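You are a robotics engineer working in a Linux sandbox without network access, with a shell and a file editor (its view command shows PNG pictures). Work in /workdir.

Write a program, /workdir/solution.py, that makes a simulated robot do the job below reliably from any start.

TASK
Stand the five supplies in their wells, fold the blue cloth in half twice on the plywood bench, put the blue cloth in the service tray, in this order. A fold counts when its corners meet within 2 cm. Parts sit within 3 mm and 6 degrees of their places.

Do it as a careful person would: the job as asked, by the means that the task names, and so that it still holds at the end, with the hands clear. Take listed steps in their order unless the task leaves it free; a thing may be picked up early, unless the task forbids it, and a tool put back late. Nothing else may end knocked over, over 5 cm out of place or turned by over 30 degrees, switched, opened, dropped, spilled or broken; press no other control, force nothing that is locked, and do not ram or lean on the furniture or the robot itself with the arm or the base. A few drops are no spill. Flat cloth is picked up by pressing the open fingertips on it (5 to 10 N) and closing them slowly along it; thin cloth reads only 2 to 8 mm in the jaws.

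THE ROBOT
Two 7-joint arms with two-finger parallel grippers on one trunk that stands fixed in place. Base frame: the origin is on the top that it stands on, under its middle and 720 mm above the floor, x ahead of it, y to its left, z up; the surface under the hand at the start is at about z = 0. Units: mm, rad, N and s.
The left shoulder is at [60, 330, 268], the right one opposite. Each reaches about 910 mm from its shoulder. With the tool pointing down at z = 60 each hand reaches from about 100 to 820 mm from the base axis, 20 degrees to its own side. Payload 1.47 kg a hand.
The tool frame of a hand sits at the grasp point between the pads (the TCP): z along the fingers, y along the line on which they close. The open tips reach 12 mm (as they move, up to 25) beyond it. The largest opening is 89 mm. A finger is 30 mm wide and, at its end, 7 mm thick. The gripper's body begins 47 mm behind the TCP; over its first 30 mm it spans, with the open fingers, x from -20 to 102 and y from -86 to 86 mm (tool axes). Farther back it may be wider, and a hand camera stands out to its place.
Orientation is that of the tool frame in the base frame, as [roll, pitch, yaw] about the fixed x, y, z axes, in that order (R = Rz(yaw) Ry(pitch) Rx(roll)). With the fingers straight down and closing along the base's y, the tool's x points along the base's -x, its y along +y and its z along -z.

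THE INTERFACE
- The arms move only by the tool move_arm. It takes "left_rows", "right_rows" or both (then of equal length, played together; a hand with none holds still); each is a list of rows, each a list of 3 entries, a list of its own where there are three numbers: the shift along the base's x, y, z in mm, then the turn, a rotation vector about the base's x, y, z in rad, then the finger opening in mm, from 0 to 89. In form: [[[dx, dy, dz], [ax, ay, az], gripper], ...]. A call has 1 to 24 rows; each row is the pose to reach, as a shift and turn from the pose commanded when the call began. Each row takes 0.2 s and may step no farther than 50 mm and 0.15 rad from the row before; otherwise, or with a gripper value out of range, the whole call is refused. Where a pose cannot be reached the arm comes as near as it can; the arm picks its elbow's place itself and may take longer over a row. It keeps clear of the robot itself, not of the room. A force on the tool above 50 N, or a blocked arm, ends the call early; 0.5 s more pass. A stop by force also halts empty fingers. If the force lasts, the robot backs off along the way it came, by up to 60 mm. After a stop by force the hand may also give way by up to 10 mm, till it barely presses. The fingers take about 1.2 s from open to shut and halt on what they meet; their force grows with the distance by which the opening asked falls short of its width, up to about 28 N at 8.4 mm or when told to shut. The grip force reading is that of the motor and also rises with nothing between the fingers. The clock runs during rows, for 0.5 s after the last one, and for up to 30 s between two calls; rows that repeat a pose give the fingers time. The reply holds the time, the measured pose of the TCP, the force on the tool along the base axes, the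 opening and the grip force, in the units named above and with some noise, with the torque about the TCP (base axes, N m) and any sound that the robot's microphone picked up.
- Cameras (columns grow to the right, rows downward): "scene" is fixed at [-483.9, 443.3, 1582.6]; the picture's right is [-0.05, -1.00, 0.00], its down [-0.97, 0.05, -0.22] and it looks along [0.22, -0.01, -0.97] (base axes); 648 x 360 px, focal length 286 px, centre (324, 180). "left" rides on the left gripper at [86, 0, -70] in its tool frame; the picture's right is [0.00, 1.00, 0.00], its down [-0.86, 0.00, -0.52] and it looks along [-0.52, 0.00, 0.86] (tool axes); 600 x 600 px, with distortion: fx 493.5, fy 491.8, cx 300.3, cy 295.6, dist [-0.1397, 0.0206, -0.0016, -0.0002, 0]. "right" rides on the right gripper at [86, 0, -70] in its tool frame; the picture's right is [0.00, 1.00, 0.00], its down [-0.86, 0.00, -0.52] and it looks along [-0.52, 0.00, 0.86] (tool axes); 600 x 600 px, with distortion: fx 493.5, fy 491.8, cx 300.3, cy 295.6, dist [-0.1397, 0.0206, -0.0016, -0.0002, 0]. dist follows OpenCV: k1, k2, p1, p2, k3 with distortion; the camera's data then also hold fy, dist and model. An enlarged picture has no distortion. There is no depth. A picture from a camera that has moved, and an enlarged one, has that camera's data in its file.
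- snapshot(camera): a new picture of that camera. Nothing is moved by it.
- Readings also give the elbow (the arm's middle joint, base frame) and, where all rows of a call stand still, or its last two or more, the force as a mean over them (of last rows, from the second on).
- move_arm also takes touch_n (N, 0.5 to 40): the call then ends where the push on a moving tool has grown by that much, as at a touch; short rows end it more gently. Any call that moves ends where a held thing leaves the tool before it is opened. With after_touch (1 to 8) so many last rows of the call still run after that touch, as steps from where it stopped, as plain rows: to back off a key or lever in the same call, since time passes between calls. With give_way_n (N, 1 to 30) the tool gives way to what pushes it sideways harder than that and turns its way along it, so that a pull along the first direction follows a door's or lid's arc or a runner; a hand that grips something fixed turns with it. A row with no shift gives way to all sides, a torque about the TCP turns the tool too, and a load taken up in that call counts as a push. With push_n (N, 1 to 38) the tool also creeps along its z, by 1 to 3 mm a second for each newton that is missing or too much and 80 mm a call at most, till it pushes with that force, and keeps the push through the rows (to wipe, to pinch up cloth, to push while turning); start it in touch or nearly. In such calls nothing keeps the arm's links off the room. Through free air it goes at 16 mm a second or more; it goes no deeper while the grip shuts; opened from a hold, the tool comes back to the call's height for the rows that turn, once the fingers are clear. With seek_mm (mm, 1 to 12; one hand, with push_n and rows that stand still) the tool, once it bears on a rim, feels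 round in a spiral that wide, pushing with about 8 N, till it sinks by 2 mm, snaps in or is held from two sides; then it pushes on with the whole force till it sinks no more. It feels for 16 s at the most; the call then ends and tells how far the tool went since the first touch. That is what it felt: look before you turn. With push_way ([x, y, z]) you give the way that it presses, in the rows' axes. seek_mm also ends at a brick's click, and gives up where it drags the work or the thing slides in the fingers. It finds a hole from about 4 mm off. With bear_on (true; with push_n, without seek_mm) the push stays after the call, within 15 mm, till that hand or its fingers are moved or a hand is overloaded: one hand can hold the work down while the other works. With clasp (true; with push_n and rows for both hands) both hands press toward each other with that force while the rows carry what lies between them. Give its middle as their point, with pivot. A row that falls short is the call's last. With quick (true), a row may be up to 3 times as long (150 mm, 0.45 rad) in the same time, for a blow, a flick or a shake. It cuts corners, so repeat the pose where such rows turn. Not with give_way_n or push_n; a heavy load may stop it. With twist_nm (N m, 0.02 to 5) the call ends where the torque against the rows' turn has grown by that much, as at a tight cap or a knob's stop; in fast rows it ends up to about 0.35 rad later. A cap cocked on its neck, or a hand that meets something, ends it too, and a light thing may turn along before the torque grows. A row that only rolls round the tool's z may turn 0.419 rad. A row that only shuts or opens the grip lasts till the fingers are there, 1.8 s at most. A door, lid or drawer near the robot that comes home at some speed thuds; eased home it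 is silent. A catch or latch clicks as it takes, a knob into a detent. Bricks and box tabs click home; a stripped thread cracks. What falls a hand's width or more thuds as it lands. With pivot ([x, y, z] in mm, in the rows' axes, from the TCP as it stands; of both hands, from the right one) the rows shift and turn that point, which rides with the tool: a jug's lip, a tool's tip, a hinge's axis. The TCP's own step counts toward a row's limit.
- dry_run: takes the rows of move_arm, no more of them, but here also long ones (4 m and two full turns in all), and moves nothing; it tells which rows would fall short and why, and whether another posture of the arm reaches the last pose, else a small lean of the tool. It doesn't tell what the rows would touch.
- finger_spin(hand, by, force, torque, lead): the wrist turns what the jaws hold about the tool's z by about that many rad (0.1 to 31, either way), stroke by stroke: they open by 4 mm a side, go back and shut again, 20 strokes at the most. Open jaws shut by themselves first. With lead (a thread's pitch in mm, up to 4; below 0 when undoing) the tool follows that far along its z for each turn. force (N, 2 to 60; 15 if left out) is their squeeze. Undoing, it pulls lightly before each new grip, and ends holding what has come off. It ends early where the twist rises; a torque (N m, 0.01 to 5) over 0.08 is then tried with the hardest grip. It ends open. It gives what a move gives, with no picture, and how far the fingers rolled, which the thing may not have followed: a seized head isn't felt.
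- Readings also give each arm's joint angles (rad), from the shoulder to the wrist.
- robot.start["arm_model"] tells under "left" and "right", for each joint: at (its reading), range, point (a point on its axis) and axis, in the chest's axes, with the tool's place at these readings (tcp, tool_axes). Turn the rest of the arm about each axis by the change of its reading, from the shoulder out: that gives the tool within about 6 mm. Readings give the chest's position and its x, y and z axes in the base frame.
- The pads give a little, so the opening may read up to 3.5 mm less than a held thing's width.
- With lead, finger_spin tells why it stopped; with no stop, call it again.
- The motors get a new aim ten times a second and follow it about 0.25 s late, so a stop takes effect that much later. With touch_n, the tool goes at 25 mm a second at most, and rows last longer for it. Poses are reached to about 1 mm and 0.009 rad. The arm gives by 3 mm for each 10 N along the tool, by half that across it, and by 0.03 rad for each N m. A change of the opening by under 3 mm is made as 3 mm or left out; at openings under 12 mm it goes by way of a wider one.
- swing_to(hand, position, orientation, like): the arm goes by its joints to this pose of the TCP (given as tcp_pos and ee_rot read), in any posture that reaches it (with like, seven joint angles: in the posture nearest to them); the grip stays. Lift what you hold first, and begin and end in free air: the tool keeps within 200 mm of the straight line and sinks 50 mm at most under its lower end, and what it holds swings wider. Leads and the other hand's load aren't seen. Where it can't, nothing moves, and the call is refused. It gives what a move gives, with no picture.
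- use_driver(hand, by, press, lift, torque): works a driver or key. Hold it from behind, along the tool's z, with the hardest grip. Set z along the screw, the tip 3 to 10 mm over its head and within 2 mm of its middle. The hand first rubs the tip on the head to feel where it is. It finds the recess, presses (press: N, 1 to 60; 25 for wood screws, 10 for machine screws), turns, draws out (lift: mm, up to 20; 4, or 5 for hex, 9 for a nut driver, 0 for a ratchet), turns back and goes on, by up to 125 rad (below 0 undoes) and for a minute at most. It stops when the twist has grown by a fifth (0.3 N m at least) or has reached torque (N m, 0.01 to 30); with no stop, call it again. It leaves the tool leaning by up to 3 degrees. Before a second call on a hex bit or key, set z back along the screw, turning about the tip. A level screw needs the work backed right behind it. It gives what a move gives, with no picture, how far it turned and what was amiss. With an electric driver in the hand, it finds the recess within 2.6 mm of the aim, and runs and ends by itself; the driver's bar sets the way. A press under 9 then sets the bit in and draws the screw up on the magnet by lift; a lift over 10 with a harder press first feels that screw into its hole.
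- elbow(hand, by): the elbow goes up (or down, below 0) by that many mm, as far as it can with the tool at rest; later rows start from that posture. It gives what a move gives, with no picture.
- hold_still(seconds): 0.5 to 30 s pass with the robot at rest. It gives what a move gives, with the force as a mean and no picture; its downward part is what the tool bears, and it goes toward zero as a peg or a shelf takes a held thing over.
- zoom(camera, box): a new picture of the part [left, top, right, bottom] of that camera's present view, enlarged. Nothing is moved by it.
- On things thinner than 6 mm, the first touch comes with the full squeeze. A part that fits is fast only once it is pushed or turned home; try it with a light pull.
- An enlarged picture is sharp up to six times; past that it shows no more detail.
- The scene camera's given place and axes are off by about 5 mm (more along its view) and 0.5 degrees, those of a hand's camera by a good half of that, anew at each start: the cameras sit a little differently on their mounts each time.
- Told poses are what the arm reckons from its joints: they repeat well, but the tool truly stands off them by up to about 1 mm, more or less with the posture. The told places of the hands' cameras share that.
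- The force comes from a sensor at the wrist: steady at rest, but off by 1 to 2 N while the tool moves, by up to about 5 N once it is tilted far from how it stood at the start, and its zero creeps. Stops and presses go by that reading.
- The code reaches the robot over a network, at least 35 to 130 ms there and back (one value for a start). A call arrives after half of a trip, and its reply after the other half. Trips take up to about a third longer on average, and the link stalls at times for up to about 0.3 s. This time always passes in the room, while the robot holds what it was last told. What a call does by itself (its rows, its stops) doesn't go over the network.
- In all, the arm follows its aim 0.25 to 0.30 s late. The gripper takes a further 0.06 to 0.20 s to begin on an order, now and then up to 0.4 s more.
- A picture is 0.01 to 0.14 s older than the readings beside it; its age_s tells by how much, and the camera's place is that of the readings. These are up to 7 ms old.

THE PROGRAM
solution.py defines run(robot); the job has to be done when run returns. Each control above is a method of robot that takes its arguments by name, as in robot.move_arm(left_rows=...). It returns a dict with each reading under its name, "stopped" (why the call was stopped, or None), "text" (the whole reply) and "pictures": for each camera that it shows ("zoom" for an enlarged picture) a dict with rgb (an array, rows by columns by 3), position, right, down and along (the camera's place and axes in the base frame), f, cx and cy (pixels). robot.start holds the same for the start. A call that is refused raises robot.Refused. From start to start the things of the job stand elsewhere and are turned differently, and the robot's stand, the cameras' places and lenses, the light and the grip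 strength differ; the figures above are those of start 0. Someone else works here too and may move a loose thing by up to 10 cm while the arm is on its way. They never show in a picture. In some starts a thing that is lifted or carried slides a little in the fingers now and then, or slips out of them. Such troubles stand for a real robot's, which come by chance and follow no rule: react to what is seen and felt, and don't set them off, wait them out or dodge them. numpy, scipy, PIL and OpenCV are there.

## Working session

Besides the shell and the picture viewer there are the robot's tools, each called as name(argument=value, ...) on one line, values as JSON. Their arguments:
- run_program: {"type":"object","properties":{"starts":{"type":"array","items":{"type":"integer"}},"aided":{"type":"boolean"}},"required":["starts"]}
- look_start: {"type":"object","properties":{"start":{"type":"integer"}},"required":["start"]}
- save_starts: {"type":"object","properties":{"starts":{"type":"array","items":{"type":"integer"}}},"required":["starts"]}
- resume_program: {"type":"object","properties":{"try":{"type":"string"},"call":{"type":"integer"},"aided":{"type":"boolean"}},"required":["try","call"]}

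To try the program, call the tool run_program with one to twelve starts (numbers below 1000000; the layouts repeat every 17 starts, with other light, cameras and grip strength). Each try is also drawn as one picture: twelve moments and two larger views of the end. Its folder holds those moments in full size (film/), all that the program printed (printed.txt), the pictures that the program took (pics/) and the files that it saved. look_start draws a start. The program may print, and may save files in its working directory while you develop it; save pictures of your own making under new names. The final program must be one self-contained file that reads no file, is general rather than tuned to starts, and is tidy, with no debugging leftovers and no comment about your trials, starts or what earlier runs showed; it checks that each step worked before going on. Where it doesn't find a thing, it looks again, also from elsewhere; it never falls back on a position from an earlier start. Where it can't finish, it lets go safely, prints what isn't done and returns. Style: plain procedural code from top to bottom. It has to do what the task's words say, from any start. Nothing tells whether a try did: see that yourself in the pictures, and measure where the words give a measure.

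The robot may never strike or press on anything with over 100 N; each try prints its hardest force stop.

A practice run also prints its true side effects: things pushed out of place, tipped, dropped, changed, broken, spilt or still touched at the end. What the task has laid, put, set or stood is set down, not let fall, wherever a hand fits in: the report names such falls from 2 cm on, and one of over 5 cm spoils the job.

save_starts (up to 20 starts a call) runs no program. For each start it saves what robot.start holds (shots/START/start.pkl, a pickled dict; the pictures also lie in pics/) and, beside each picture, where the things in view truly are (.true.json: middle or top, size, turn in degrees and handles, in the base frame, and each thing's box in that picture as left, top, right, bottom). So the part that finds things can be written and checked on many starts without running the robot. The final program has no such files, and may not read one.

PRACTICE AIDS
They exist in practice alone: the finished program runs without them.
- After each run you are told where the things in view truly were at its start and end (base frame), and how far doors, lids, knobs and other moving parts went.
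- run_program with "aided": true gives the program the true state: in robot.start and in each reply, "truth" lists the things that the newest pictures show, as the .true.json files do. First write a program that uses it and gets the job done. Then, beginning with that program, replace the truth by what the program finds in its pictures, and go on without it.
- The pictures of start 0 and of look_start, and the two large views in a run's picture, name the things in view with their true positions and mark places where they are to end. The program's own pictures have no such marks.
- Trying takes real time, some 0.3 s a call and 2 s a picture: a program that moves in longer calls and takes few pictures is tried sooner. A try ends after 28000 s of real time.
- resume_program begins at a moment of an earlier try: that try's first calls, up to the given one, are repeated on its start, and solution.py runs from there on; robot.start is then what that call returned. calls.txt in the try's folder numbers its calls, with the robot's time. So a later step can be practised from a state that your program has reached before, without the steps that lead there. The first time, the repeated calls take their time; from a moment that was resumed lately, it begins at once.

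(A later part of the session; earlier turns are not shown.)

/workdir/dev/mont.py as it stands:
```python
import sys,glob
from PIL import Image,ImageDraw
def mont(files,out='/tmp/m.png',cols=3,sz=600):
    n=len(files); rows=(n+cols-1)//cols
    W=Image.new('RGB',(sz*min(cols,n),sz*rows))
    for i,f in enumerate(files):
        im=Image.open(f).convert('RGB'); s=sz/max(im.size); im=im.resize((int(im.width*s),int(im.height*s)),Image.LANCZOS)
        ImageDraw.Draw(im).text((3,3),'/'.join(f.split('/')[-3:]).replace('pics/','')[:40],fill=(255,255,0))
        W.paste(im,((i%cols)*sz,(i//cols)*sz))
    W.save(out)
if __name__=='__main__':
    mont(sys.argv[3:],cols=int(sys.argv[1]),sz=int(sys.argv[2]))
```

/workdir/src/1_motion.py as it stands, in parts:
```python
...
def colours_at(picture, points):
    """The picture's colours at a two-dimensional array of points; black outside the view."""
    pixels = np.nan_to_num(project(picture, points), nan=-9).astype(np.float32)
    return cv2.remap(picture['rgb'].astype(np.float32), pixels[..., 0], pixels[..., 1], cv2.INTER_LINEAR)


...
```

View /tmp/m.png

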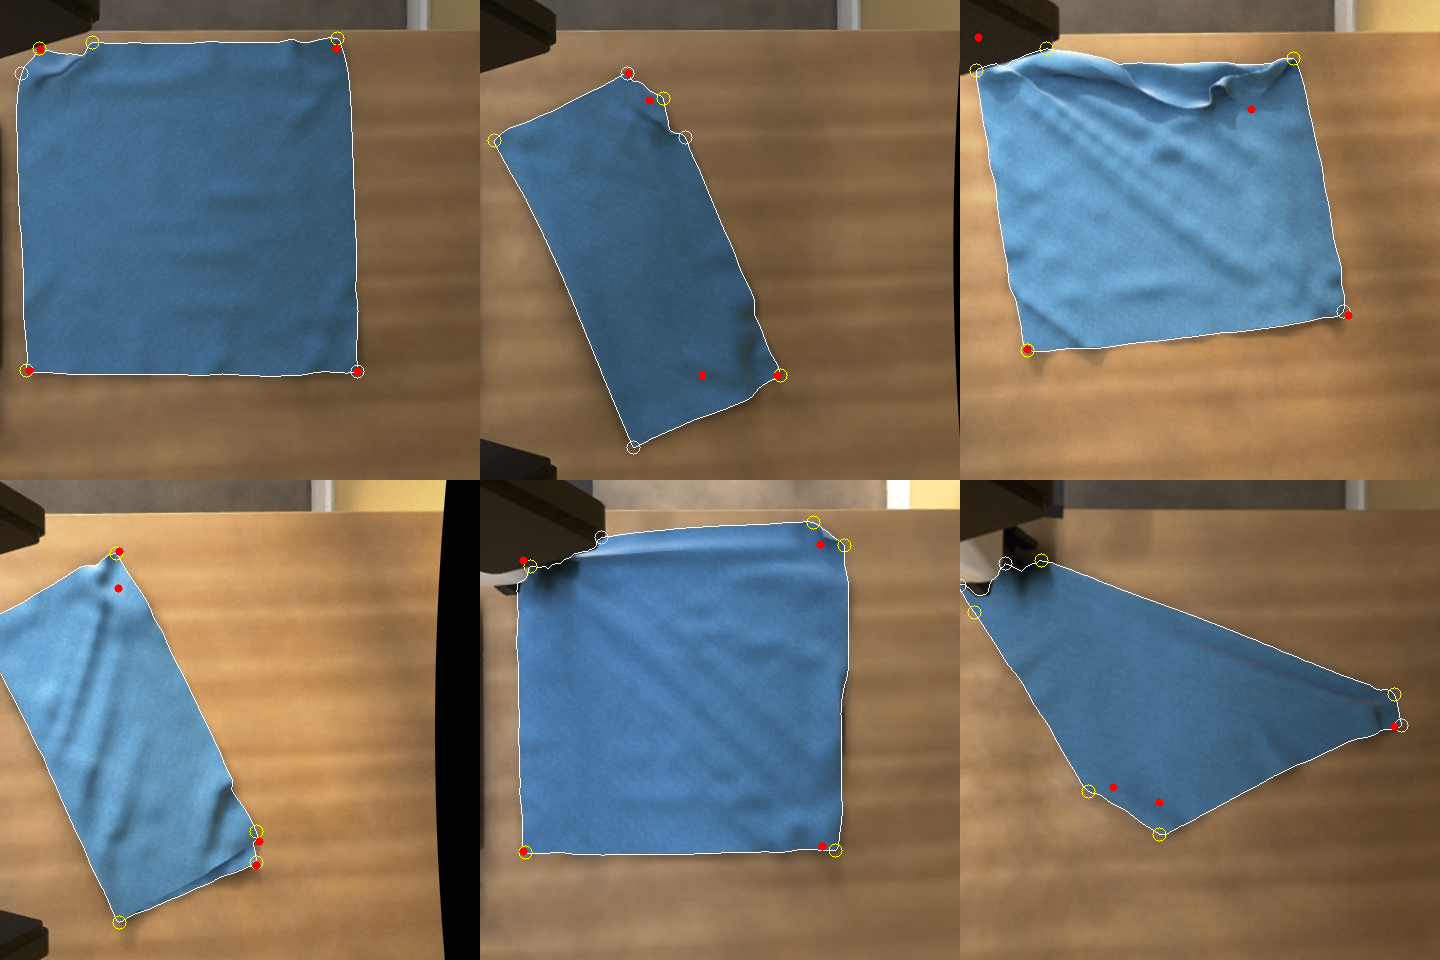

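```bash
cd /workdir && ls && ls src dev && cat src/0_debug.py src/1_motion.py
```

```text
build.sh
dev
pics
runs
shots
solution.py
src
start0
summ.py
dev:
exp.py
grid.py
kin.py
mont.py
old
seq.py

src:
0_debug.py
1_motion.py
3_cloth.py
9_main.py
import pickle
import numpy as np
LOG = open('log.txt', 'a', buffering=1)
np.set_printoptions(precision=1, suppress=True, linewidth=200)
def note(*a): print(*a, file=LOG)
def log(r, hs, tag=''):
    for h in hs:
        p = pose(h)
        note(f"{r['time']:6.1f} {tag} {h[0]} {p[:3]} l{np.degrees(p[3:5]).round()} y{np.degrees(p[5]):.0f} F{S['frame'].T@r[h+'_wrist_force']} w{r[h+'_gripper_width']} q{np.round(r[h+'_joint angles'],1).tolist()}")
    std = ('time:', 'left_', 'right_', 'chest', 'left joints', 'right joints', 'stops so far')
    for l in r['text'].split('\n'):
        if not l.startswith(std): note('    >>', l)
def truth(name):
    for t in S.get('truth') or []:
        if t['name'] == name and 'centre' in t: return t
def true_corners(tag=''):
    t = truth('blue cloth')
    if not t: return None
    C = np.array(t['own_corners']) @ S['frame']
    d = [round(size(C[i] - C[j])) for i, j in ((0, 1), (1, 2), (2, 3), (3, 0), (0, 2), (1, 3))]
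    note('   CLOTH', tag, round(S['reply']['time']), C.round().astype(int).tolist(), d, t['lies_open'], t['top_z']); return C
def keep(tag, **what):
    S['n'] = S.get('n', 0) + 1
    name = f"K{S['n']:02d}_{tag}"
    pickle.dump(dict(what, truth=S.get('truth'), frame=S['frame'], tray=S.get('tray')), open(name + '.pkl', 'wb'))
    return name
def keep_cloth(tag, picture, top, low, outline, marks=()):
    C = true_corners(tag)
    name = keep(tag, picture=picture)
    im = np.ascontiguousarray(top[..., ::-1].astype(np.uint8))
    at = lambda p: tuple(int(x) for x in np.asarray(p)[:2] - low)
    if outline is not None: cv2.drawContours(im, [(outline - low).astype(np.int32)[:, None]], -1, (255, 255, 255), 1)
    for p in marks: cv2.circle(im, at(p), 7, (0, 255, 255), 1)
    for p in C if C is not None else []: cv2.circle(im, at(p), 4, (0, 0, 255), -1)
    cv2.imwrite(name + '.png', im[::-1])

import cv2
import numpy as np
from scipy.optimize import least_squares
from scipy.spatial.transform import Rotation as Rot

HANDS = ('left', 'right')
DEG = np.pi / 180
DOWN = np.diag([-1., 1., -1.])
SHOULDER_Z = 268
CAMERA_AT = np.array([86., 0., -70.])
CAMERA_TILT = 31.15 * DEG
U, V = np.array([1., 0.]), np.array([0., 1.])

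# What is known while the program runs: the robot, its last reply, the bench frame and so on.
S = {}


# ---------------------------------------------------------------- geometry
# All places are in the bench frame: u along the bench, v across it, z up.
# A pose is [u, v, z, lean toward u, lean toward v, yaw, finger opening].

def size(v):
    return float(np.linalg.norm(v))


def unit(v):
    return np.asarray(v, float) / max(size(v), 1e-9)


def heading(v):
    return np.arctan2(v[1], v[0])


def way(angle):
    return np.array([np.cos(angle), np.sin(angle)])


def across(v):
    return np.array([-v[1], v[0]])


def shoulder(hand):
    return (S['frame'].T @ [60, 330 if hand == 'left' else -330, 0])[:2]


def axes(p):
    return Rot.from_rotvec([p[4], -p[3], 0]).as_matrix() @ Rot.from_euler('z', p[5]).as_matrix() @ DOWN


def lean_and_yaw(R):
    lean = unit(R[:2, 2]) * np.arccos(np.clip(-R[2, 2], -1, 1))
    turn = Rot.from_rotvec([lean[1], -lean[0], 0]).as_matrix().T @ R @ DOWN
    return lean, np.arctan2(turn[1, 0], turn[0, 0])


def make_pose(hand, at, yaw, lean=(0, 0), grip=None):
    """A pose whose yaw is unwound into the range of the wrist."""
    outward = heading(np.asarray(at)[:2] - shoulder(hand))
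    return np.array([*at, *lean, outward + (yaw - outward) % (2 * np.pi), S['grip'][hand] if grip is None else grip])


def pose(hand):
    """The present pose of a hand."""
    reply, frame = S['reply'], S['frame']
    at = frame.T @ reply[hand + '_tcp_pos']
    lean, yaw = lean_and_yaw(frame.T @ Rot.from_euler('xyz', reply[hand + '_ee_rot']).as_matrix())
    q = reply[hand + '_joint angles']
    wound = heading(at[:2] - shoulder(hand)) + np.pi + (q[6] + q[4] * np.cos(q[5])) * (1 if hand == 'left' else -1)
    return np.array([*at, *lean, wound + (yaw - wound + np.pi) % (2 * np.pi) - np.pi, S['grip'][hand]])


def shifted(p, by=(0, 0), up=0, grip=None):
    return np.array([p[0] + by[0], p[1] + by[1], p[2] + up, *p[3:6], p[6] if grip is None else grip])


def tip_length(opening):
    return np.interp(opening, [40, 50, 60, 70, 80, 89], [24.5, 22.6, 21, 18.5, 15.5, 12])


def tip_height(p):
    """The height of the lowest corner of the fingertips."""
    R = axes(p)
    return p[2] + R[2, 2] * tip_length(p[6]) - 15 * abs(R[2, 0]) - (p[6] / 2 + 5) * abs(R[2, 1])


def stretch_of(hand, p):
    """The distance from shoulder to wrist that a pose needs."""
    z = axes(p)[:, 2]
    d = p[:3] - 247 * z - [*shoulder(hand), SHOULDER_Z]
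    return size(d - 76 * unit(d - z * (d @ z)))


def leaning(hand, at, point, yaw, toward=None, least=0, grip=None):
    """The pose that puts a point of the tool at a place, leaning no more than its reach needs."""
    toward = unit(np.asarray(at)[:2] - shoulder(hand) if toward is None else toward)
    for angle in np.arange(least, 88, 2) * DEG:
        p = make_pose(hand, at, yaw, toward * angle, grip)
        p[:3] -= axes(p) @ point
        p[2] += max(0, 2 - tip_height(p))
        if stretch_of(hand, p) < 624 - 14 * angle:
            break
    return p


def camera_pose(hand, at, target, yaw, grip=89):
    """The pose that has the hand's camera at a place, looking at a target."""
    along = unit(np.subtract(target, at))
    down = np.array([*way(yaw), 0])
    down = unit(down - along * (down @ along))
    c, s = np.cos(CAMERA_TILT), np.sin(CAMERA_TILT)
    R = np.array([np.cross(down, along), down, along]).T @ [[0, 1, 0], [-c, 0, -s], [-s, 0, c]]
    lean, yaw = lean_and_yaw(R)
    return make_pose(hand, at - R @ CAMERA_AT, yaw, lean, grip)


# ---------------------------------------------------------------- motion

def opening(hand):
    return S['reply'][hand + '_gripper_width']


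def rows_to(hand, poses):
    now, frame = pose(hand), S['frame']
    return [[(frame @ (p[:3] - now[:3])).tolist(),
             (frame @ Rot.from_matrix(axes(p) @ axes(now).T).as_rotvec()).tolist(),
             float(np.clip(p[6], 0, 89))] for p in poses]


def move(paths, step=45., turn=0.135, **options):
    """Moves the hands together through their lists of poses; False if a call ended early."""
    stops = {hand: [pose(hand), *path] for hand, path in paths.items()}
    rows = {hand: [] for hand in paths}
    for i in range(min(map(len, paths.values()))):
        legs = {hand: stops[hand][i + 1] - stops[hand][i] for hand in paths}
        n = int(np.ceil(max(max(1, size(d[:3]) / step, (size(d[3:5]) + abs(d[5])) / turn) for d in legs.values())))
        for hand, d in legs.items():
            rows[hand] += [stops[hand][i] + d * k / n for k in range(1, n + 1)]
    while any(rows.values()):
        batch = {hand: rows_to(hand, rows[hand][:24]) for hand in paths}
        n = min([len(r) for r in batch.values()] + [i for r in batch.values() for i, x in enumerate(r) if size(x[1]) > 2.4])
        reply = S['reply'] = S['robot'].move_arm(**{hand + '_rows': r[:n] for hand, r in batch.items()}, **options)
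        for hand in paths:
            S['grip'][hand] = rows[hand][n - 1][6]
            del rows[hand][:n]
        log(reply, paths)  #DBG
        if reply['stopped'] or 'short by' in reply['text']:
            return False
    return True


def move_fast(paths):
    return move(paths, step=120, turn=0.38, quick=True)


def elbow_up_joints(hand, p):
    """Rough joint angles of the plain posture, elbow up, for a pose."""
    side = 1 if hand == 'right' else -1
    wrist = p[:3] - 247 * axes(p)[:, 2] - [*shoulder(hand), SHOULDER_Z]
    outward, out = heading(wrist), size(wrist[:2]) - 60
    far = np.clip(np.hypot(out, wrist[2]), 120, 640)
    rise = np.arctan2(wrist[2], out) + np.arccos(np.clip((298**2 + far**2 - 351**2) / (2 * 298 * far), -1, 1))
    q2 = np.pi / 2 - rise - 0.18
    q4 = np.pi + 0.39 - np.arccos(np.clip((298**2 + 351**2 - far**2) / (2 * 298 * 351), -1, 1))
    q6 = max(0.3, q4 - q2 - p[3:5] @ way(outward))
    q1 = outward + heading(S['frame'][:2, 0])
    return [float(q) for q in (side * q1, q2, 0, q4, 0, q6, side * (np.pi - p[5] + outward))]


def travel(hand, p):
    """Takes an empty hand through free air, by its joints where that can be done."""
    frame = S['frame']
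    try:
        S['reply'] = S['robot'].swing_to(hand=hand, position=(frame @ p[:3]).tolist(), like=elbow_up_joints(hand, p),
                                         orientation=Rot.from_matrix(frame @ axes(p)).as_euler('xyz').tolist())
        log(S['reply'], [hand], 'swing')  #DBG
    except S['robot'].Refused as e:
        note('swing refused', p, e)  #DBG
        return move_fast({hand: [p]})
    return not S['reply']['stopped'] and (abs(p[6] - S['grip'][hand]) < 3 or move({hand: [p]}))


# ---------------------------------------------------------------- cameras

def take_picture(camera):
    reply = S['robot'].snapshot(camera=camera)
    S['truth'] = reply.get('truth')  #DBG
    picture = dict(reply['pictures'][camera])
    for key in ('position', 'right', 'down', 'along'):
        picture[key] = S['frame'].T @ np.array(picture[key], float)
    return picture


def project(picture, points):
    """The pixels at which points appear; NaN for those far outside the view."""
    d = np.asarray(points, float) - picture['position']
    depth = d @ picture['along']
    depth = np.where(depth > 1, depth, np.nan)
    x, y = d @ picture['right'] / depth, d @ picture['down'] / depth
    k1, k2, p1, p2, k3 = picture.get('dist', np.zeros(5))
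    r2 = x * x + y * y
    scale = np.where(r2 < 1.3, 1 + r2 * (k1 + r2 * (k2 + r2 * k3)), np.nan)
    return np.stack([picture['cx'] + picture['f'] * (x * scale + 2 * p1 * x * y + p2 * (r2 + 2 * x * x)),
                     picture['cy'] + picture.get('fy', picture['f']) * (y * scale + p1 * (r2 + 2 * y * y) + 2 * p2 * x * y)], -1)


def colours_at(picture, points):
    """The picture's colours at a two-dimensional array of points; black outside the view."""
    pixels = np.nan_to_num(project(picture, points), nan=-9).astype(np.float32)
    return cv2.remap(picture['rgb'].astype(np.float32), pixels[..., 0], pixels[..., 1], cv2.INTER_LINEAR)


def top_view(picture, low, high, z):
    """The picture as a map of the plane at height z, one pixel a millimetre; rows run along v."""
    u, v = np.meshgrid(np.arange(low[0], high[0]), np.arange(low[1], high[1]))
    return colours_at(picture, np.dstack([u, v, np.full(u.shape, z)]))
```

```bash
cd /workdir && cat src/3_cloth.py src/9_main.py build.sh
```

```text
# ---------------------------------------------------------------- seeing the cloth

SIDE = 330


def disc(diameter):
    return cv2.getStructuringElement(cv2.MORPH_ELLIPSE, (diameter, diameter))


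def cloth_outline(top, low):
    """The outline of the largest blue patch in a top view, or None."""
    red, green, blue = cv2.split(cv2.GaussianBlur(top, (0, 0), 0.8))
    blueness = (blue - red) / (blue + red + 12)
    core = ((blueness > 0.18) & (green > 1.1 * red) & (blue > 25)).astype(np.uint8)
    core = cv2.morphologyEx(core, cv2.MORPH_OPEN, disc(3))
    if core.sum() < 1500:
        return None
    bench = cv2.dilate(core, disc(31)) > cv2.dilate(core, disc(15))
    limit = np.median(blueness[bench])
    near = cv2.dilate(core, disc(13)) | cv2.morphologyEx(core, cv2.MORPH_CLOSE, disc(35))
    mask = near & (blueness > (limit + np.median(blueness[core > 0])) / 2 - 0.08)
    mask = cv2.morphologyEx(mask, cv2.MORPH_OPEN, disc(3))
    contours = cv2.findContours(mask, cv2.RETR_EXTERNAL, cv2.CHAIN_APPROX_NONE)[0]
    return max(contours, key=cv2.contourArea)[:, 0] + np.asarray(low, float)


def area_of(outline):
    return cv2.contourArea(outline.astype(np.float32))


def tips_of(outline, radius=30):
    """The outline's tips, sharpest first, each as (place, inward direction, share of a disc that is cloth)."""
    pixels = np.round(outline - outline.min(0) + radius + 1).astype(np.int32)
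    mask = np.zeros(pixels.max(0)[::-1] + radius + 2, np.float32)
    cv2.drawContours(mask, [pixels[:, None]], -1, 1, -1)
    y, x = np.mgrid[-radius:radius + 1, -radius:radius + 1].astype(np.float32)
    ring = (x * x + y * y <= radius * radius).astype(np.float32)
    share, dx, dy = [cv2.filter2D(mask, -1, k)[pixels[:, 1], pixels[:, 0]] for k in (ring / ring.sum(), ring * x, ring * y)]
    tips = []
    for i in np.argsort(share):
        if share[i] < 0.45 and all(size(outline[i] - tip[0]) > 30 for tip in tips):
            tips.append((outline[i], unit([dx[i], dy[i]]), share[i]))
    return tips


def fit_edge(outline, a, b):
    """The outline's straight edge near a to b, as (point, direction, share of its length that is on the line)."""
    point, along, length = (a + b) / 2, unit(b - a), size(b - a)
    for band in (14, 7, 4):
        s, off = (outline - point) @ along, (outline - point) @ across(along)
        chosen = (abs(s) < length / 2 - 6) & (abs(off) < band)
        if chosen.sum() < 20:
            return point, along, 0
        slope, offset = np.polyfit(s[chosen], off[chosen], 1)
        point, along = point + across(along) * offset, unit(along + across(along) * slope)
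    return point, along, len(np.unique(np.floor(s[chosen] / 4))) * 4 / (length - 8)


def crossing(first, second):
    return first[0] + first[1] * np.linalg.solve(np.array([first[1], -second[1]]).T, second[0] - first[0])[0]


def side_middles(outline):
    """The middles of the left and right edges if the cloth lies spread out, else None."""
    tips = [tip[0] for tip in tips_of(outline) if tip[2] < 0.33]
    for a, b in [(a, b) for a in tips for b in tips]:
        if abs(size(b - a) - SIDE) > 16 or unit(b - a)[0] < 0.9 or area_of(outline) < 0.8 * SIDE**2:
            continue
        ahead = across(unit(b - a)) * 200
        back, left, right = fit_edge(outline, a, b), fit_edge(outline, a, a + ahead), fit_edge(outline, b, b + ahead)
        note('   edges', a, b, np.round([back[2], left[2], right[2]], 2).tolist())  #DBG
        if min(back[2], left[2], right[2]) > 0.8:
            return crossing(back, left) + left[1] * SIDE / 2, crossing(back, right) + right[1] * SIDE / 2
    return None


def look_at_cloth(centre, height=590, tag='look'):
    travel('right', camera_pose('right', np.array([*centre, height]), [*centre, 0], np.pi))
    picture = take_picture('right')
    low = np.round([S['tray'][0] + 124, -400])
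    top = top_view(picture, low, (1130, 480), 2.)
    outline = cloth_outline(top, low)
    keep_cloth(tag, picture, top, low, outline, [t[0] for t in tips_of(outline)] if outline is not None else [])  #DBG
    return outline


# ---------------------------------------------------------------- handling the cloth

def pinch_pose(hand, at, ridge, width, least=0):
    """Open fingertips on the bench at a place, set to raise a ridge along a direction."""
    toward = unit(ridge) * np.sign(ridge @ (at - shoulder(hand)))
    p = leaning(hand, (*at, 0), [0, 0, tip_length(width)], heading(-toward), toward, least, width)
    return shifted(p, toward * min(15, 60 * size(p[3:5])), -tip_height(p))


def pinch(poses, push=6, still=(0, 0)):
    """Presses on the cloth and closes along it; the finger on the side `still` stays where it is."""
    move({hand: [shifted(p, up=45), shifted(p, up=9)] for hand, p in poses.items()}, step=25)
    rows = {}
    for hand in poses:
        p = pose(hand)
        widths = [p[6]] * 3 + list(np.linspace(p[6], 6, 9)[1:]) + [0, 0]
        rows[hand] = [shifted(p, np.multiply(still, (p[6] - max(w, 6)) / 2) + 0.03 * k, 0, w) for k, w in enumerate(widths)]
    move(rows, push_n=push)
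    for hand in poses:
        R = axes(pose(hand))
        S['hold'][hand] = np.array([-np.clip(R[2, 0] * 40, -10, 10), 0, 22])
    note('   pinched', {h: opening(h) for h in poses})  #DBG


def holds_cloth(hand):
    return S['grip'][hand] == 0 and opening(hand) > 1.2


def held_at(hand):
    p = pose(hand)
    return p[:3] + axes(p) @ S['hold'][hand]


def carrying(hand, at, z, yaw, least=0, toward=None):
    return leaning(hand, (*at, z), S['hold'][hand], yaw, toward, least)


def move_pairs(pairs, step=38):
    return move({hand: [pair[hand] for pair in pairs] for hand in HANDS}, step=step)


def let_go(hands, outward, width=32):
    """Opens while drawing off, so that neither finger drags the cloth."""
    rows = {}
    for hand in hands:
        steps = [(14, 7, 0), (22, 11, 0)] + [(width, width / 2 + by, up) for by, up in ((0, 3), (4, 15), (10, 40), (20, 110))]
        rows[hand] = [shifted(pose(hand), outward * by, up, w) for w, by, up in steps]
        rows[hand] = [shifted(p, up=max(0, 2 - tip_height(p))) for p in rows[hand]]
    move(rows)


def pinch_tip(hand, tip, depth=40):
    place, inward, _ = tip
    ridge = across(inward)
    if stretch_of(hand, pinch_pose(hand, place + inward * depth, ridge, 36)) > 615 or hand == 'left':
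        ridge = unit(place - shoulder(hand))
    p = pinch_pose(hand, place + inward * depth, ridge, 36, 12 if hand == 'left' else 0)
    travel(hand, shifted(p, up=110))
    pinch({hand: p}, 8)
    move({hand: [shifted(pose(hand), up=20)]})
    return holds_cloth(hand)


def park_left():
    travel('left', make_pose('left', (200, 380, 330), np.pi, (20 * DEG, 0), 40))


def lay_out_long(tip, depth, anchor):
    """Lifts the cloth by a tip and lays it down lengthwise, so that a corner ends near the anchor."""
    if not pinch_tip('right', tip, depth):
        return let_go(['right'], np.zeros(2))
    along = unit([0.35, -0.94])
    start, here, yaw = anchor - along * 35, held_at('right')[:2], pose('right')[5]
    move({'right': [carrying('right', (here + start) / 2, 380, yaw), carrying('right', start, 490, np.pi)]})
    move({'right': [carrying('right', start + along * s, z, np.pi) for s, z in ((160, 330), (320, 170), (480, 10))]}, step=40)
    let_go(['right'], along)


def lay_out_wide(anchor):
    """Lifts the cloth with both hands, pulls it taut and lays it down by dragging it toward the anchor."""
    start, yaw = held_at('left')[:2], pose('right')[5]
    line = held_at('right')[:2] - start
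    span, top = size(line) - 20, np.array([anchor[0], 120])

    def pair(left, z, angle, span, right_yaw=np.pi):
        return {'left': carrying('left', left, z, np.pi, 20),
                'right': carrying('right', left + way(angle) * span, z, right_yaw)}
    move_pairs([pair(start + (top - start) * s, z, heading(line) * (1 - s), span, yaw + (np.pi - yaw) * s)
                for s, z in ((0, 100), (0.33, 230), (0.66, 330), (1, 380))], 45)
    if holds_cloth('left') and holds_cloth('right'):
        move({'right': [pair(top, 380, 0, 440)['right']]}, step=10, touch_n=3)
        span = size(held_at('right') - held_at('left')) - 8
    note('   span', round(size(line)), round(span), opening('left'), opening('right'))  #DBG
    angle = -np.interp(span, [300, 430], [0, 30]) * DEG
    move_pairs([pair(anchor - V * 345, 355, angle, span)])
    move_pairs([pair(anchor - V * s, z, angle, span) for s, z in ((300, 290), (170, 155), (40, 30), (0, 8))])
    let_go(['right'], V)


def spread_cloth():
    """Spreads the cloth flat right of the tray; gives the middles of its side edges, or None."""
    anchor = np.array([max(S['tray'][0] + 190, 550), S['tray'][1] + 200])
    centre = np.array([anchor[0] + 150, 110])
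    park_left()
    outline = look_at_cloth((760, 60), tag='heap')
    for attempt in range(3):
        for lay in range(4):
            tips = [tip for tip in tips_of(outline) if size(tip[0] - shoulder('right')) < 760]
            first = attempt == 0 and lay == 0
            tip = tips[0] if first else max(tips, key=lambda t: t[0][1] - 200 * t[2])
            lay_out_long(tip, 22 if first else 40, anchor)
            outline = look_at_cloth(centre, tag='long')
            corner = max(tips_of(outline), key=lambda t: t[0] @ [-0.35, 0.94] - 100 * t[2])
            length = max(np.linalg.norm(outline - corner[0], axis=1))
            note('   length', round(length), corner)  #DBG
            if length > 350 and size(corner[0] - anchor) < 140:
                break
        travel('right', make_pose('right', (780, 0, 330), np.pi, grip=36))
        if pinch_tip('left', corner):
            for lay in range(4):
                hold = held_at('left')[:2]
                tips = [tip for tip in tips_of(outline) if tip[0][0] > S['tray'][0] + 135 and tip[0][1] < hold[1] - 100]
                ring = [tip for tip in tips if 265 < size(tip[0] - hold) < 335 and tip[2] < 0.36]
                tip = min(ring, key=lambda t: heading(t[0] - hold)) if ring else max(tips, key=lambda t: size(t[0] - hold))
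                note('   pick', tip, bool(ring), round(size(tip[0] - hold)))  #DBG
                if pinch_tip('right', tip):
                    lay_out_wide(anchor)
                else:
                    let_go(['right'], np.zeros(2))
                outline = look_at_cloth(centre, tag='wide')
                if side_middles(outline) or not holds_cloth('left'):
                    break
        let_go(['left'], V)
        park_left()
        outline = look_at_cloth(centre, tag='spread')
        middles = side_middles(outline)
        if middles:
            return middles
    return None


def fold_once(left, right):
    """Lifts the spread cloth by its middle line, so that it hangs doubled, and lays it down as a strip."""
    along = unit(right - left)
    bias = across(along) * 0
    poses = {'left': pinch_pose('left', left + along * 14 + bias, along, 36, 12),
             'right': pinch_pose('right', right - along * 18 + bias, along, 36)}
    for hand in HANDS:
        travel(hand, shifted(poses[hand], up=110))
    pinch(poses)
    start = held_at('left')[:2]
    span = size(held_at('right')[:2] - start)

    def pair(left, z, angle):
        return {'left': carrying('left', left, z, angle + np.pi, 15),
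                'right': carrying('right', left + way(angle) * span, z, angle + np.pi)}
    angle = -65 * DEG
    end, back = np.array([max(S['tray'][0] + 157, 490), S['tray'][1] + 125]), across(way(angle))
    move_pairs([pair(start, z, heading(along)) for z in (60, 130, 200)], 30)
    move_pairs([pair(start + (end + back * 185 - start) * s, 200 - 20 * s, heading(along) * (1 - s) + angle * s)
                for s in (0.25, 0.5, 0.75, 1)])
    take_picture('scene'); true_corners('hang')  #DBG
    move_pairs([pair(end + back * s, z, angle) for s, z in ((160, 145), (70, 62), (0, 9))])
    let_go(HANDS, -back)
    park_left()
    return look_at_cloth(end + way(angle) * 150 + back * 80, 480, 'strip')


def begin(robot):
    S.update(robot=robot, reply=robot.start, truth=robot.start.get('truth'), frame=Rot.from_euler('z', -45 * DEG).as_matrix(), hold={},
             grip={h: (89. if robot.start[h + '_gripper_width'] > 85 else 0. if robot.start[h + '_gripper_width'] < 10 else robot.start[h + '_gripper_width']) for h in HANDS})
    take_picture('scene')
    S['tray'] = (np.array(truth('service tray')['centre']) @ S['frame'])[:2]


def run(robot):
    begin(robot)
    middles = spread_cloth()
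    if middles:
        fold_once(*middles)
    print('flat' if middles else 'not flat', round(S['reply']['time']))
#!/bin/bash
cd /workdir; cat src/0_debug.py src/[1-8]_*.py ${1:-src/9_main.py} > solution.py; python3 -c "import solution"; rm -f log.txt
```

```bash
cd /workdir && grep -E "CLOTH|pinched|pick|span" runs/027_start12/log.txt | cut -c1-230; echo; grep -E "CLOTH|pinched|pick|span" runs/027_start2/log.txt | tail -12 | cut -c1-230; cat dev/seq.py; ls runs/027_start12
```

```text
   CLOTH heap 7 [[914, -97, 1], [865, -1, 1], [713, 6, 1], [795, -148, 22]] [107, 153, 176, 131, 226, 164] 0.24 61.0
   pinched {'right': 5.8}
   CLOTH long 39 [[655, 59, 1], [620, 285, 3], [537, 112, 1], [739, -122, 10]] [228, 192, 310, 200, 129, 424] 0.43 33.0
   pinched {'left': 2.6}
   pick (array([ 734., -127.]), array([-0.5,  0.9]), np.float32(0.23821339)) False 384
   pinched {'right': 3.2}
   span 346 366 2.6 3.2
   CLOTH wide 82 [[686, 74, 2], [538, 336, 1], [687, 91, 3], [936, 221, 12]] [301, 287, 281, 290, 17, 414] 0.46 27.0
   pick (array([684.,  75.]), array([0.3, 1. ]), np.float32(0.26657212)) True 274
   pinched {'right': 1.9}
   span 246 253 2.6 1.6
   CLOTH wide 112 [[523, 30, 10], [537, 334, 1], [832, 351, 19], [851, 28, 5]] [305, 296, 323, 328, 445, 439] 0.95 19.0
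   CLOTH spread 120 [[523, 30, 10], [535, 351, 1], [831, 351, 19], [851, 28, 5]] [321, 297, 324, 328, 445, 452] 0.96 19.0
   pinched {'left': 1.6, 'right': 2.6}
   CLOTH hang 147 [[678, 332, 37], [697, 325, 23], [849, 52, 30], [810, 38, 26]] [25, 313, 41, 322, 328, 309] 0.1 190.0
   CLOTH strip 159 [[642, 327, 1], [663, 300, 1], [791, 25, 8], [716, 25, 1]] [34, 303, 75, 311, 337, 280] 0.5 15.0

   pick (array([917., 194.]), array([-1. , -0.2]), np.float32(0.16129032)) False 388
   pinched {'right': 3.7}
   span 354 365 2.3 3.7
   CLOTH wide 165 [[520, 334, 1], [689, 90, 13], [915, 253, 13], [665, 102, 3]] [297, 278, 293, 273, 403, 29] 0.44 25.0
   pick (array([690.,  90.]), array([-0.,  1.]), np.float32(0.35980147)) True 270
   pinched {'right': 8.5}
   span 236 249 2.3 2.3
   CLOTH wide 201 [[524, 339, 1], [561, 51, 13], [882, 85, 1], [787, 291, 2]] [290, 323, 227, 267, 439, 329] 0.81 21.0
   CLOTH spread 209 [[513, 363, 1], [561, 51, 13], [882, 85, 1], [786, 291, 2]] [316, 323, 227, 282, 463, 328] 0.83 21.0
   pinched {'left': 2.3, 'right': 2.3}
   CLOTH hang 240 [[665, 354, 33], [655, 326, 33], [782, 35, 29], [797, 69, 30]] [30, 317, 36, 315, 340, 294] 0.11 190.0
   CLOTH strip 254 [[613, 329, 1], [612, 291, 1], [750, 15, 9], [753, 39, 4]] [37, 309, 25, 322, 343, 289] 0.49 16.0
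import sys,glob,cv2,numpy as np
# seq.py run starts... : rows of top views
run=sys.argv[1]; n=int(sys.argv[2]); rows=[]
sz=int(1560/n)
for s in sys.argv[3:]:
    s,_,k0=s.partition(':'); k0=int(k0 or 0)
    fs=sorted(glob.glob(f'/workdir/runs/{run}_start{s}/K*.png'))[k0:k0+n]; ims=[]
    for f in fs:
        im=cv2.imread(f); H,W=im.shape[:2]
        im=im[60:760,max(0,W-640):W-60]; im=cv2.resize(im,(sz,int(sz*700/580)),interpolation=cv2.INTER_AREA)
        cv2.putText(im,s+' '+f.split('/')[-1][1:-4],(2,12),0,0.4,(0,255,255),1); ims.append(im)
    ims+=[np.zeros((int(sz*700/580),sz,3),np.uint8)]*(n-len(ims)); rows.append(np.hstack(ims))
cv2.imwrite('/tmp/m.png',np.vstack(rows))
K01_heap.pkl
K01_heap.png
K02_long.pkl
K02_long.png
K03_wide.pkl
K03_wide.png
K04_wide.pkl
K04_wide.png
K05_spread.pkl
K05_spread.png
K06_strip.pkl
K06_strip.png
calls.txt
film
film.png
log.txt
pics
printed.txt
solution.py
```

View /workdir/start0/pics/000_scene.png

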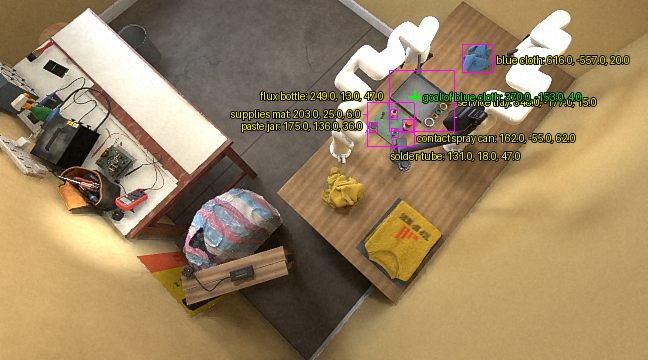

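```bash
cd /workdir && cat > dev/crop.py <<'EOF'
import sys,pickle,cv2,numpy as np
sys.path.insert(0,'/workdir')
exec(open('/workdir/src/1_motion.py').read())
# crop.py size file:corner ... : magnified top views round true corners
half=int(sys.argv[1]); ims=[]
for a in sys.argv[2:]:
    f,c=a.split(':'); d=pickle.load(open(f,'rb'))
    C=np.array([t for t in d['truth'] if t['name']=='blue cloth' and 'own_corners' in t][0]['own_corners'])@d['frame']
    for ci in c:
        p=C[int(ci)]; g=np.linspace(-half,half,380)
        u,v=np.meshgrid(p[0]+g,p[1]-g)
        im=colours_at(d['picture'],np.dstack([u,v,np.full(u.shape,2.)]))
        im=np.ascontiguousarray(np.clip(im*1.3,0,255)[...,::-1].astype(np.uint8))
        for q in C: cv2.circle(im,(int((q[0]-p[0])/half*190+190),int(190-(q[1]-p[1])/half*190)),3,(0,0,255),-1)
        cv2.putText(im,f.split('/')[-2][-7:]+f.split('/')[-1][:-4]+' '+ci,(2,12),0,0.45,(0,255,255),1); ims.append(im)
while len(ims)%4: ims.append(ims[0]*0)
cv2.imwrite('/tmp/m.png',np.vstack([np.hstack(ims[i:i+4]) for i in range(0,len(ims),4)]))
EOF
python3 dev/crop.py 70 runs/027_start12/K05_spread.pkl:12 runs/027_start12/K06_strip.pkl:12 $(ls runs/027_start2/K*spread.pkl|tail -1):03 $(ls runs/027_start2/K*strip.pkl):03
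```

```text
(no output)
```

View /tmp/m.png

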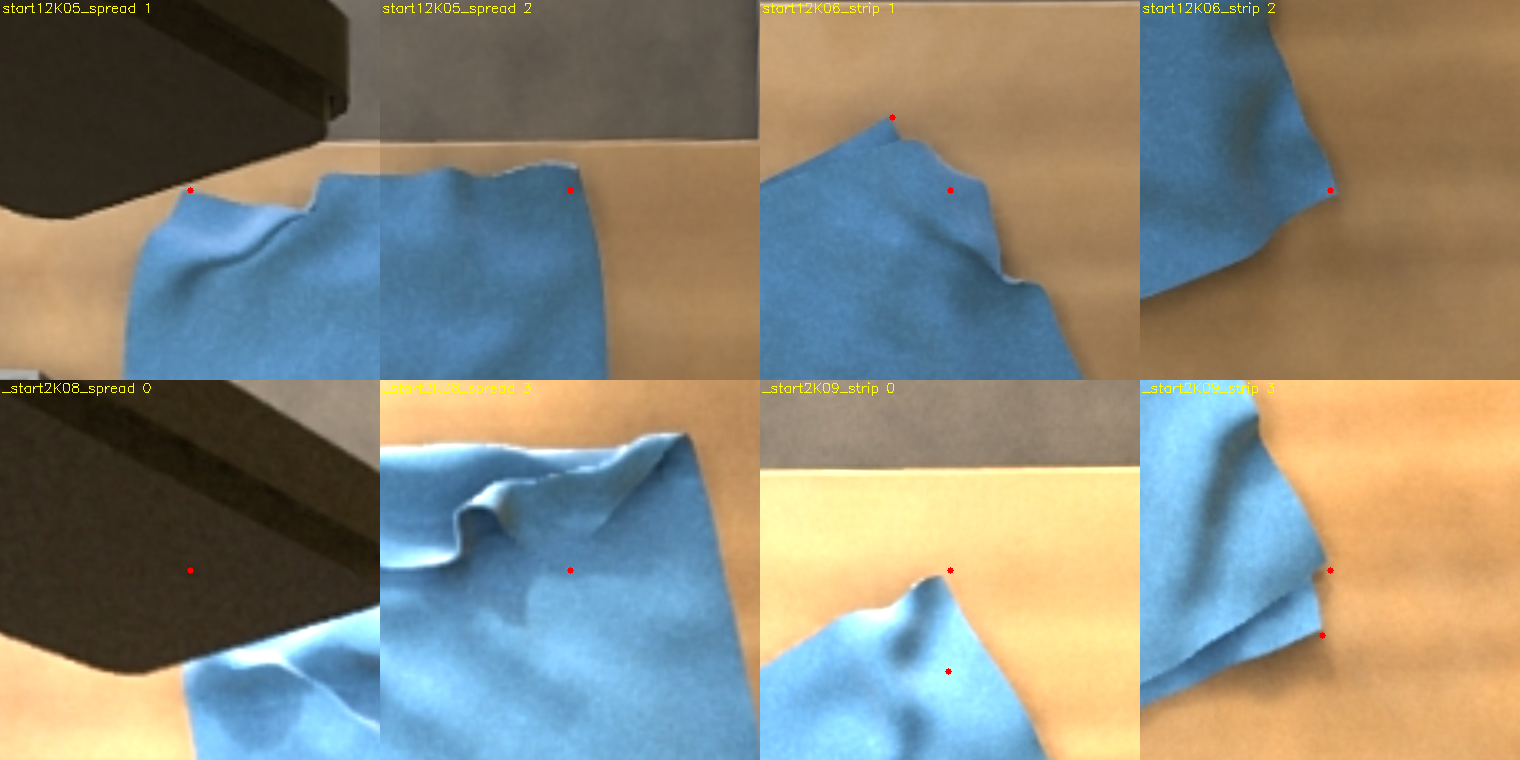

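```bash
cd /workdir && ls -d runs/006* && ls runs/006_start0/pics | head -40 && cat runs/006_start0/solution.py | tail -50 && cat shots/0/*.true.json | head -c 3000; ls shots/0 shots/0/pics
```

```text
runs/006_start14
runs/006_start2
runs/006_start8
shots/0:
pics
start.pkl

shots/0/pics:
000_left.json
000_left.png
000_left.true.json
000_right.json
000_right.png
000_right.true.json
000_scene.json
000_scene.png
000_scene.true.jsonls: cannot access 'runs/006_start0/pics': No such file or directory
cat: runs/006_start0/solution.py: No such file or directory
cat: 'shots/0/*.true.json': No such file or directory
```

```bash
cd /workdir && ls runs/006_start2/pics; tail -32 runs/006_start2/solution.py; python3 -c "
import json
for t in json.load(open('shots/0/pics/000_scene.true.json')): print(json.dumps(t)[:600])
" ; cat runs/006_start2/pics/$(ls runs/006_start2/pics | grep json | head -3 | tail -1); python3 dev/mont.py 4 390 $(ls runs/006_start2/pics/*.png | head -12)
```

```text
000_left.json
000_left.png
000_right.json
000_right.png
000_scene.json
000_scene.png
003_left.json
003_left.png
006_left.json
006_left.png
008_left.json
008_left.png
010_left.json
010_left.png
012_left.json
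012_left.png
    "pose that puts the camera at cam looking at target"
    a=unit(np.array(target,float)-cam); d=np.array([*way(yaw),0]); d=unit(d-a*(d@a)); r=np.cross(d,a)
    c,s=np.cos(CAM_TILT),np.sin(CAM_TILT)
    R=np.array([r,d,a]).T@np.array([[0,1,0],[-c,0,-s],[-s,0,c]])
    p=from_matrix(np.array(cam,float)-R@CAM_AT,R)
    return P(h,p[:2],p[2],p[5],p[3:5],grip)
D=np.radians
def run(robot):
    begin(robot); t0=time.time()
    tray=np.array(truth('service tray')['centre'][:2]); mat=np.array(truth('supplies mat')['centre'][:2])
    U=way(D(-45));V=way(D(45)); wells=tray-V*122
    move({'left':[P('left',(420,80),330,D(90))],'right':[P('right',(480,-450),330,D(90))]},step=130,turn=0.4,quick=True)
    move({'left':[eye('left',np.array([*(mat+V*60),480]),[*mat,0],D(225))]},step=130,turn=0.4,quick=True)
    snap('left')
    move({'left':[eye('left',np.array([*(wells+V*40),300]),[*wells,0],D(225))]},step=130,turn=0.4,quick=True)
    snap('left')
    move({'left':[eye('left',np.array([*(wells+V*200),250]),[*wells,0],D(225))]},step=130,turn=0.4,quick=True)
    snap('left')
    move({'left':[eye('left',np.array([*(wells),300]),[*wells,0],D(135))]},step=130,turn=0.4,quick=True)
    snap('left')
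    move({'left':[eye('left',np.array([*(wells),300]),[*wells,0],D(45))]},step=130,turn=0.4,quick=True)
    snap('left')
    print(time.time()-t0)
    if abs(tray[0]-346)<3:
        move({'left':[eye('left',np.array([480,-80,400]),[480,-450,390],D(-90)+np.pi)]},step=130,turn=0.4,quick=True) if 0 else None
        move({'left':[P('left',(420,-130),340,D(90),(0,-D(110)))]},step=130,turn=0.4,quick=True)
        for yaw,g in ((90,89),(180,89),(270,40),(180,0)):
            move({'right':[P('right',(440,-400),280,D(yaw),grip=g)]*3},step=130,turn=0.4,quick=True)
            snap('left')
        move({'left':[P('left',(420,-30),400,D(90),(0,0))]},step=130,turn=0.4,quick=True)
        move({'right':[eye('right',np.array([450,-200,350]),[0,0,150],D(150))]},step=130,turn=0.4,quick=True)
        snap('right')
"time_s"
"things"
{"position": [-129.5, -201.8, 1570.5], "right": [0.8894, -0.4572, 0.0], "down": [-0.4443, -0.8643, -0.236], "along": [0.1079, 0.2099, -0.9718], "f": 352.5, "cx": 324.0, "cy": 180.0, "age_s": 0.07}
```

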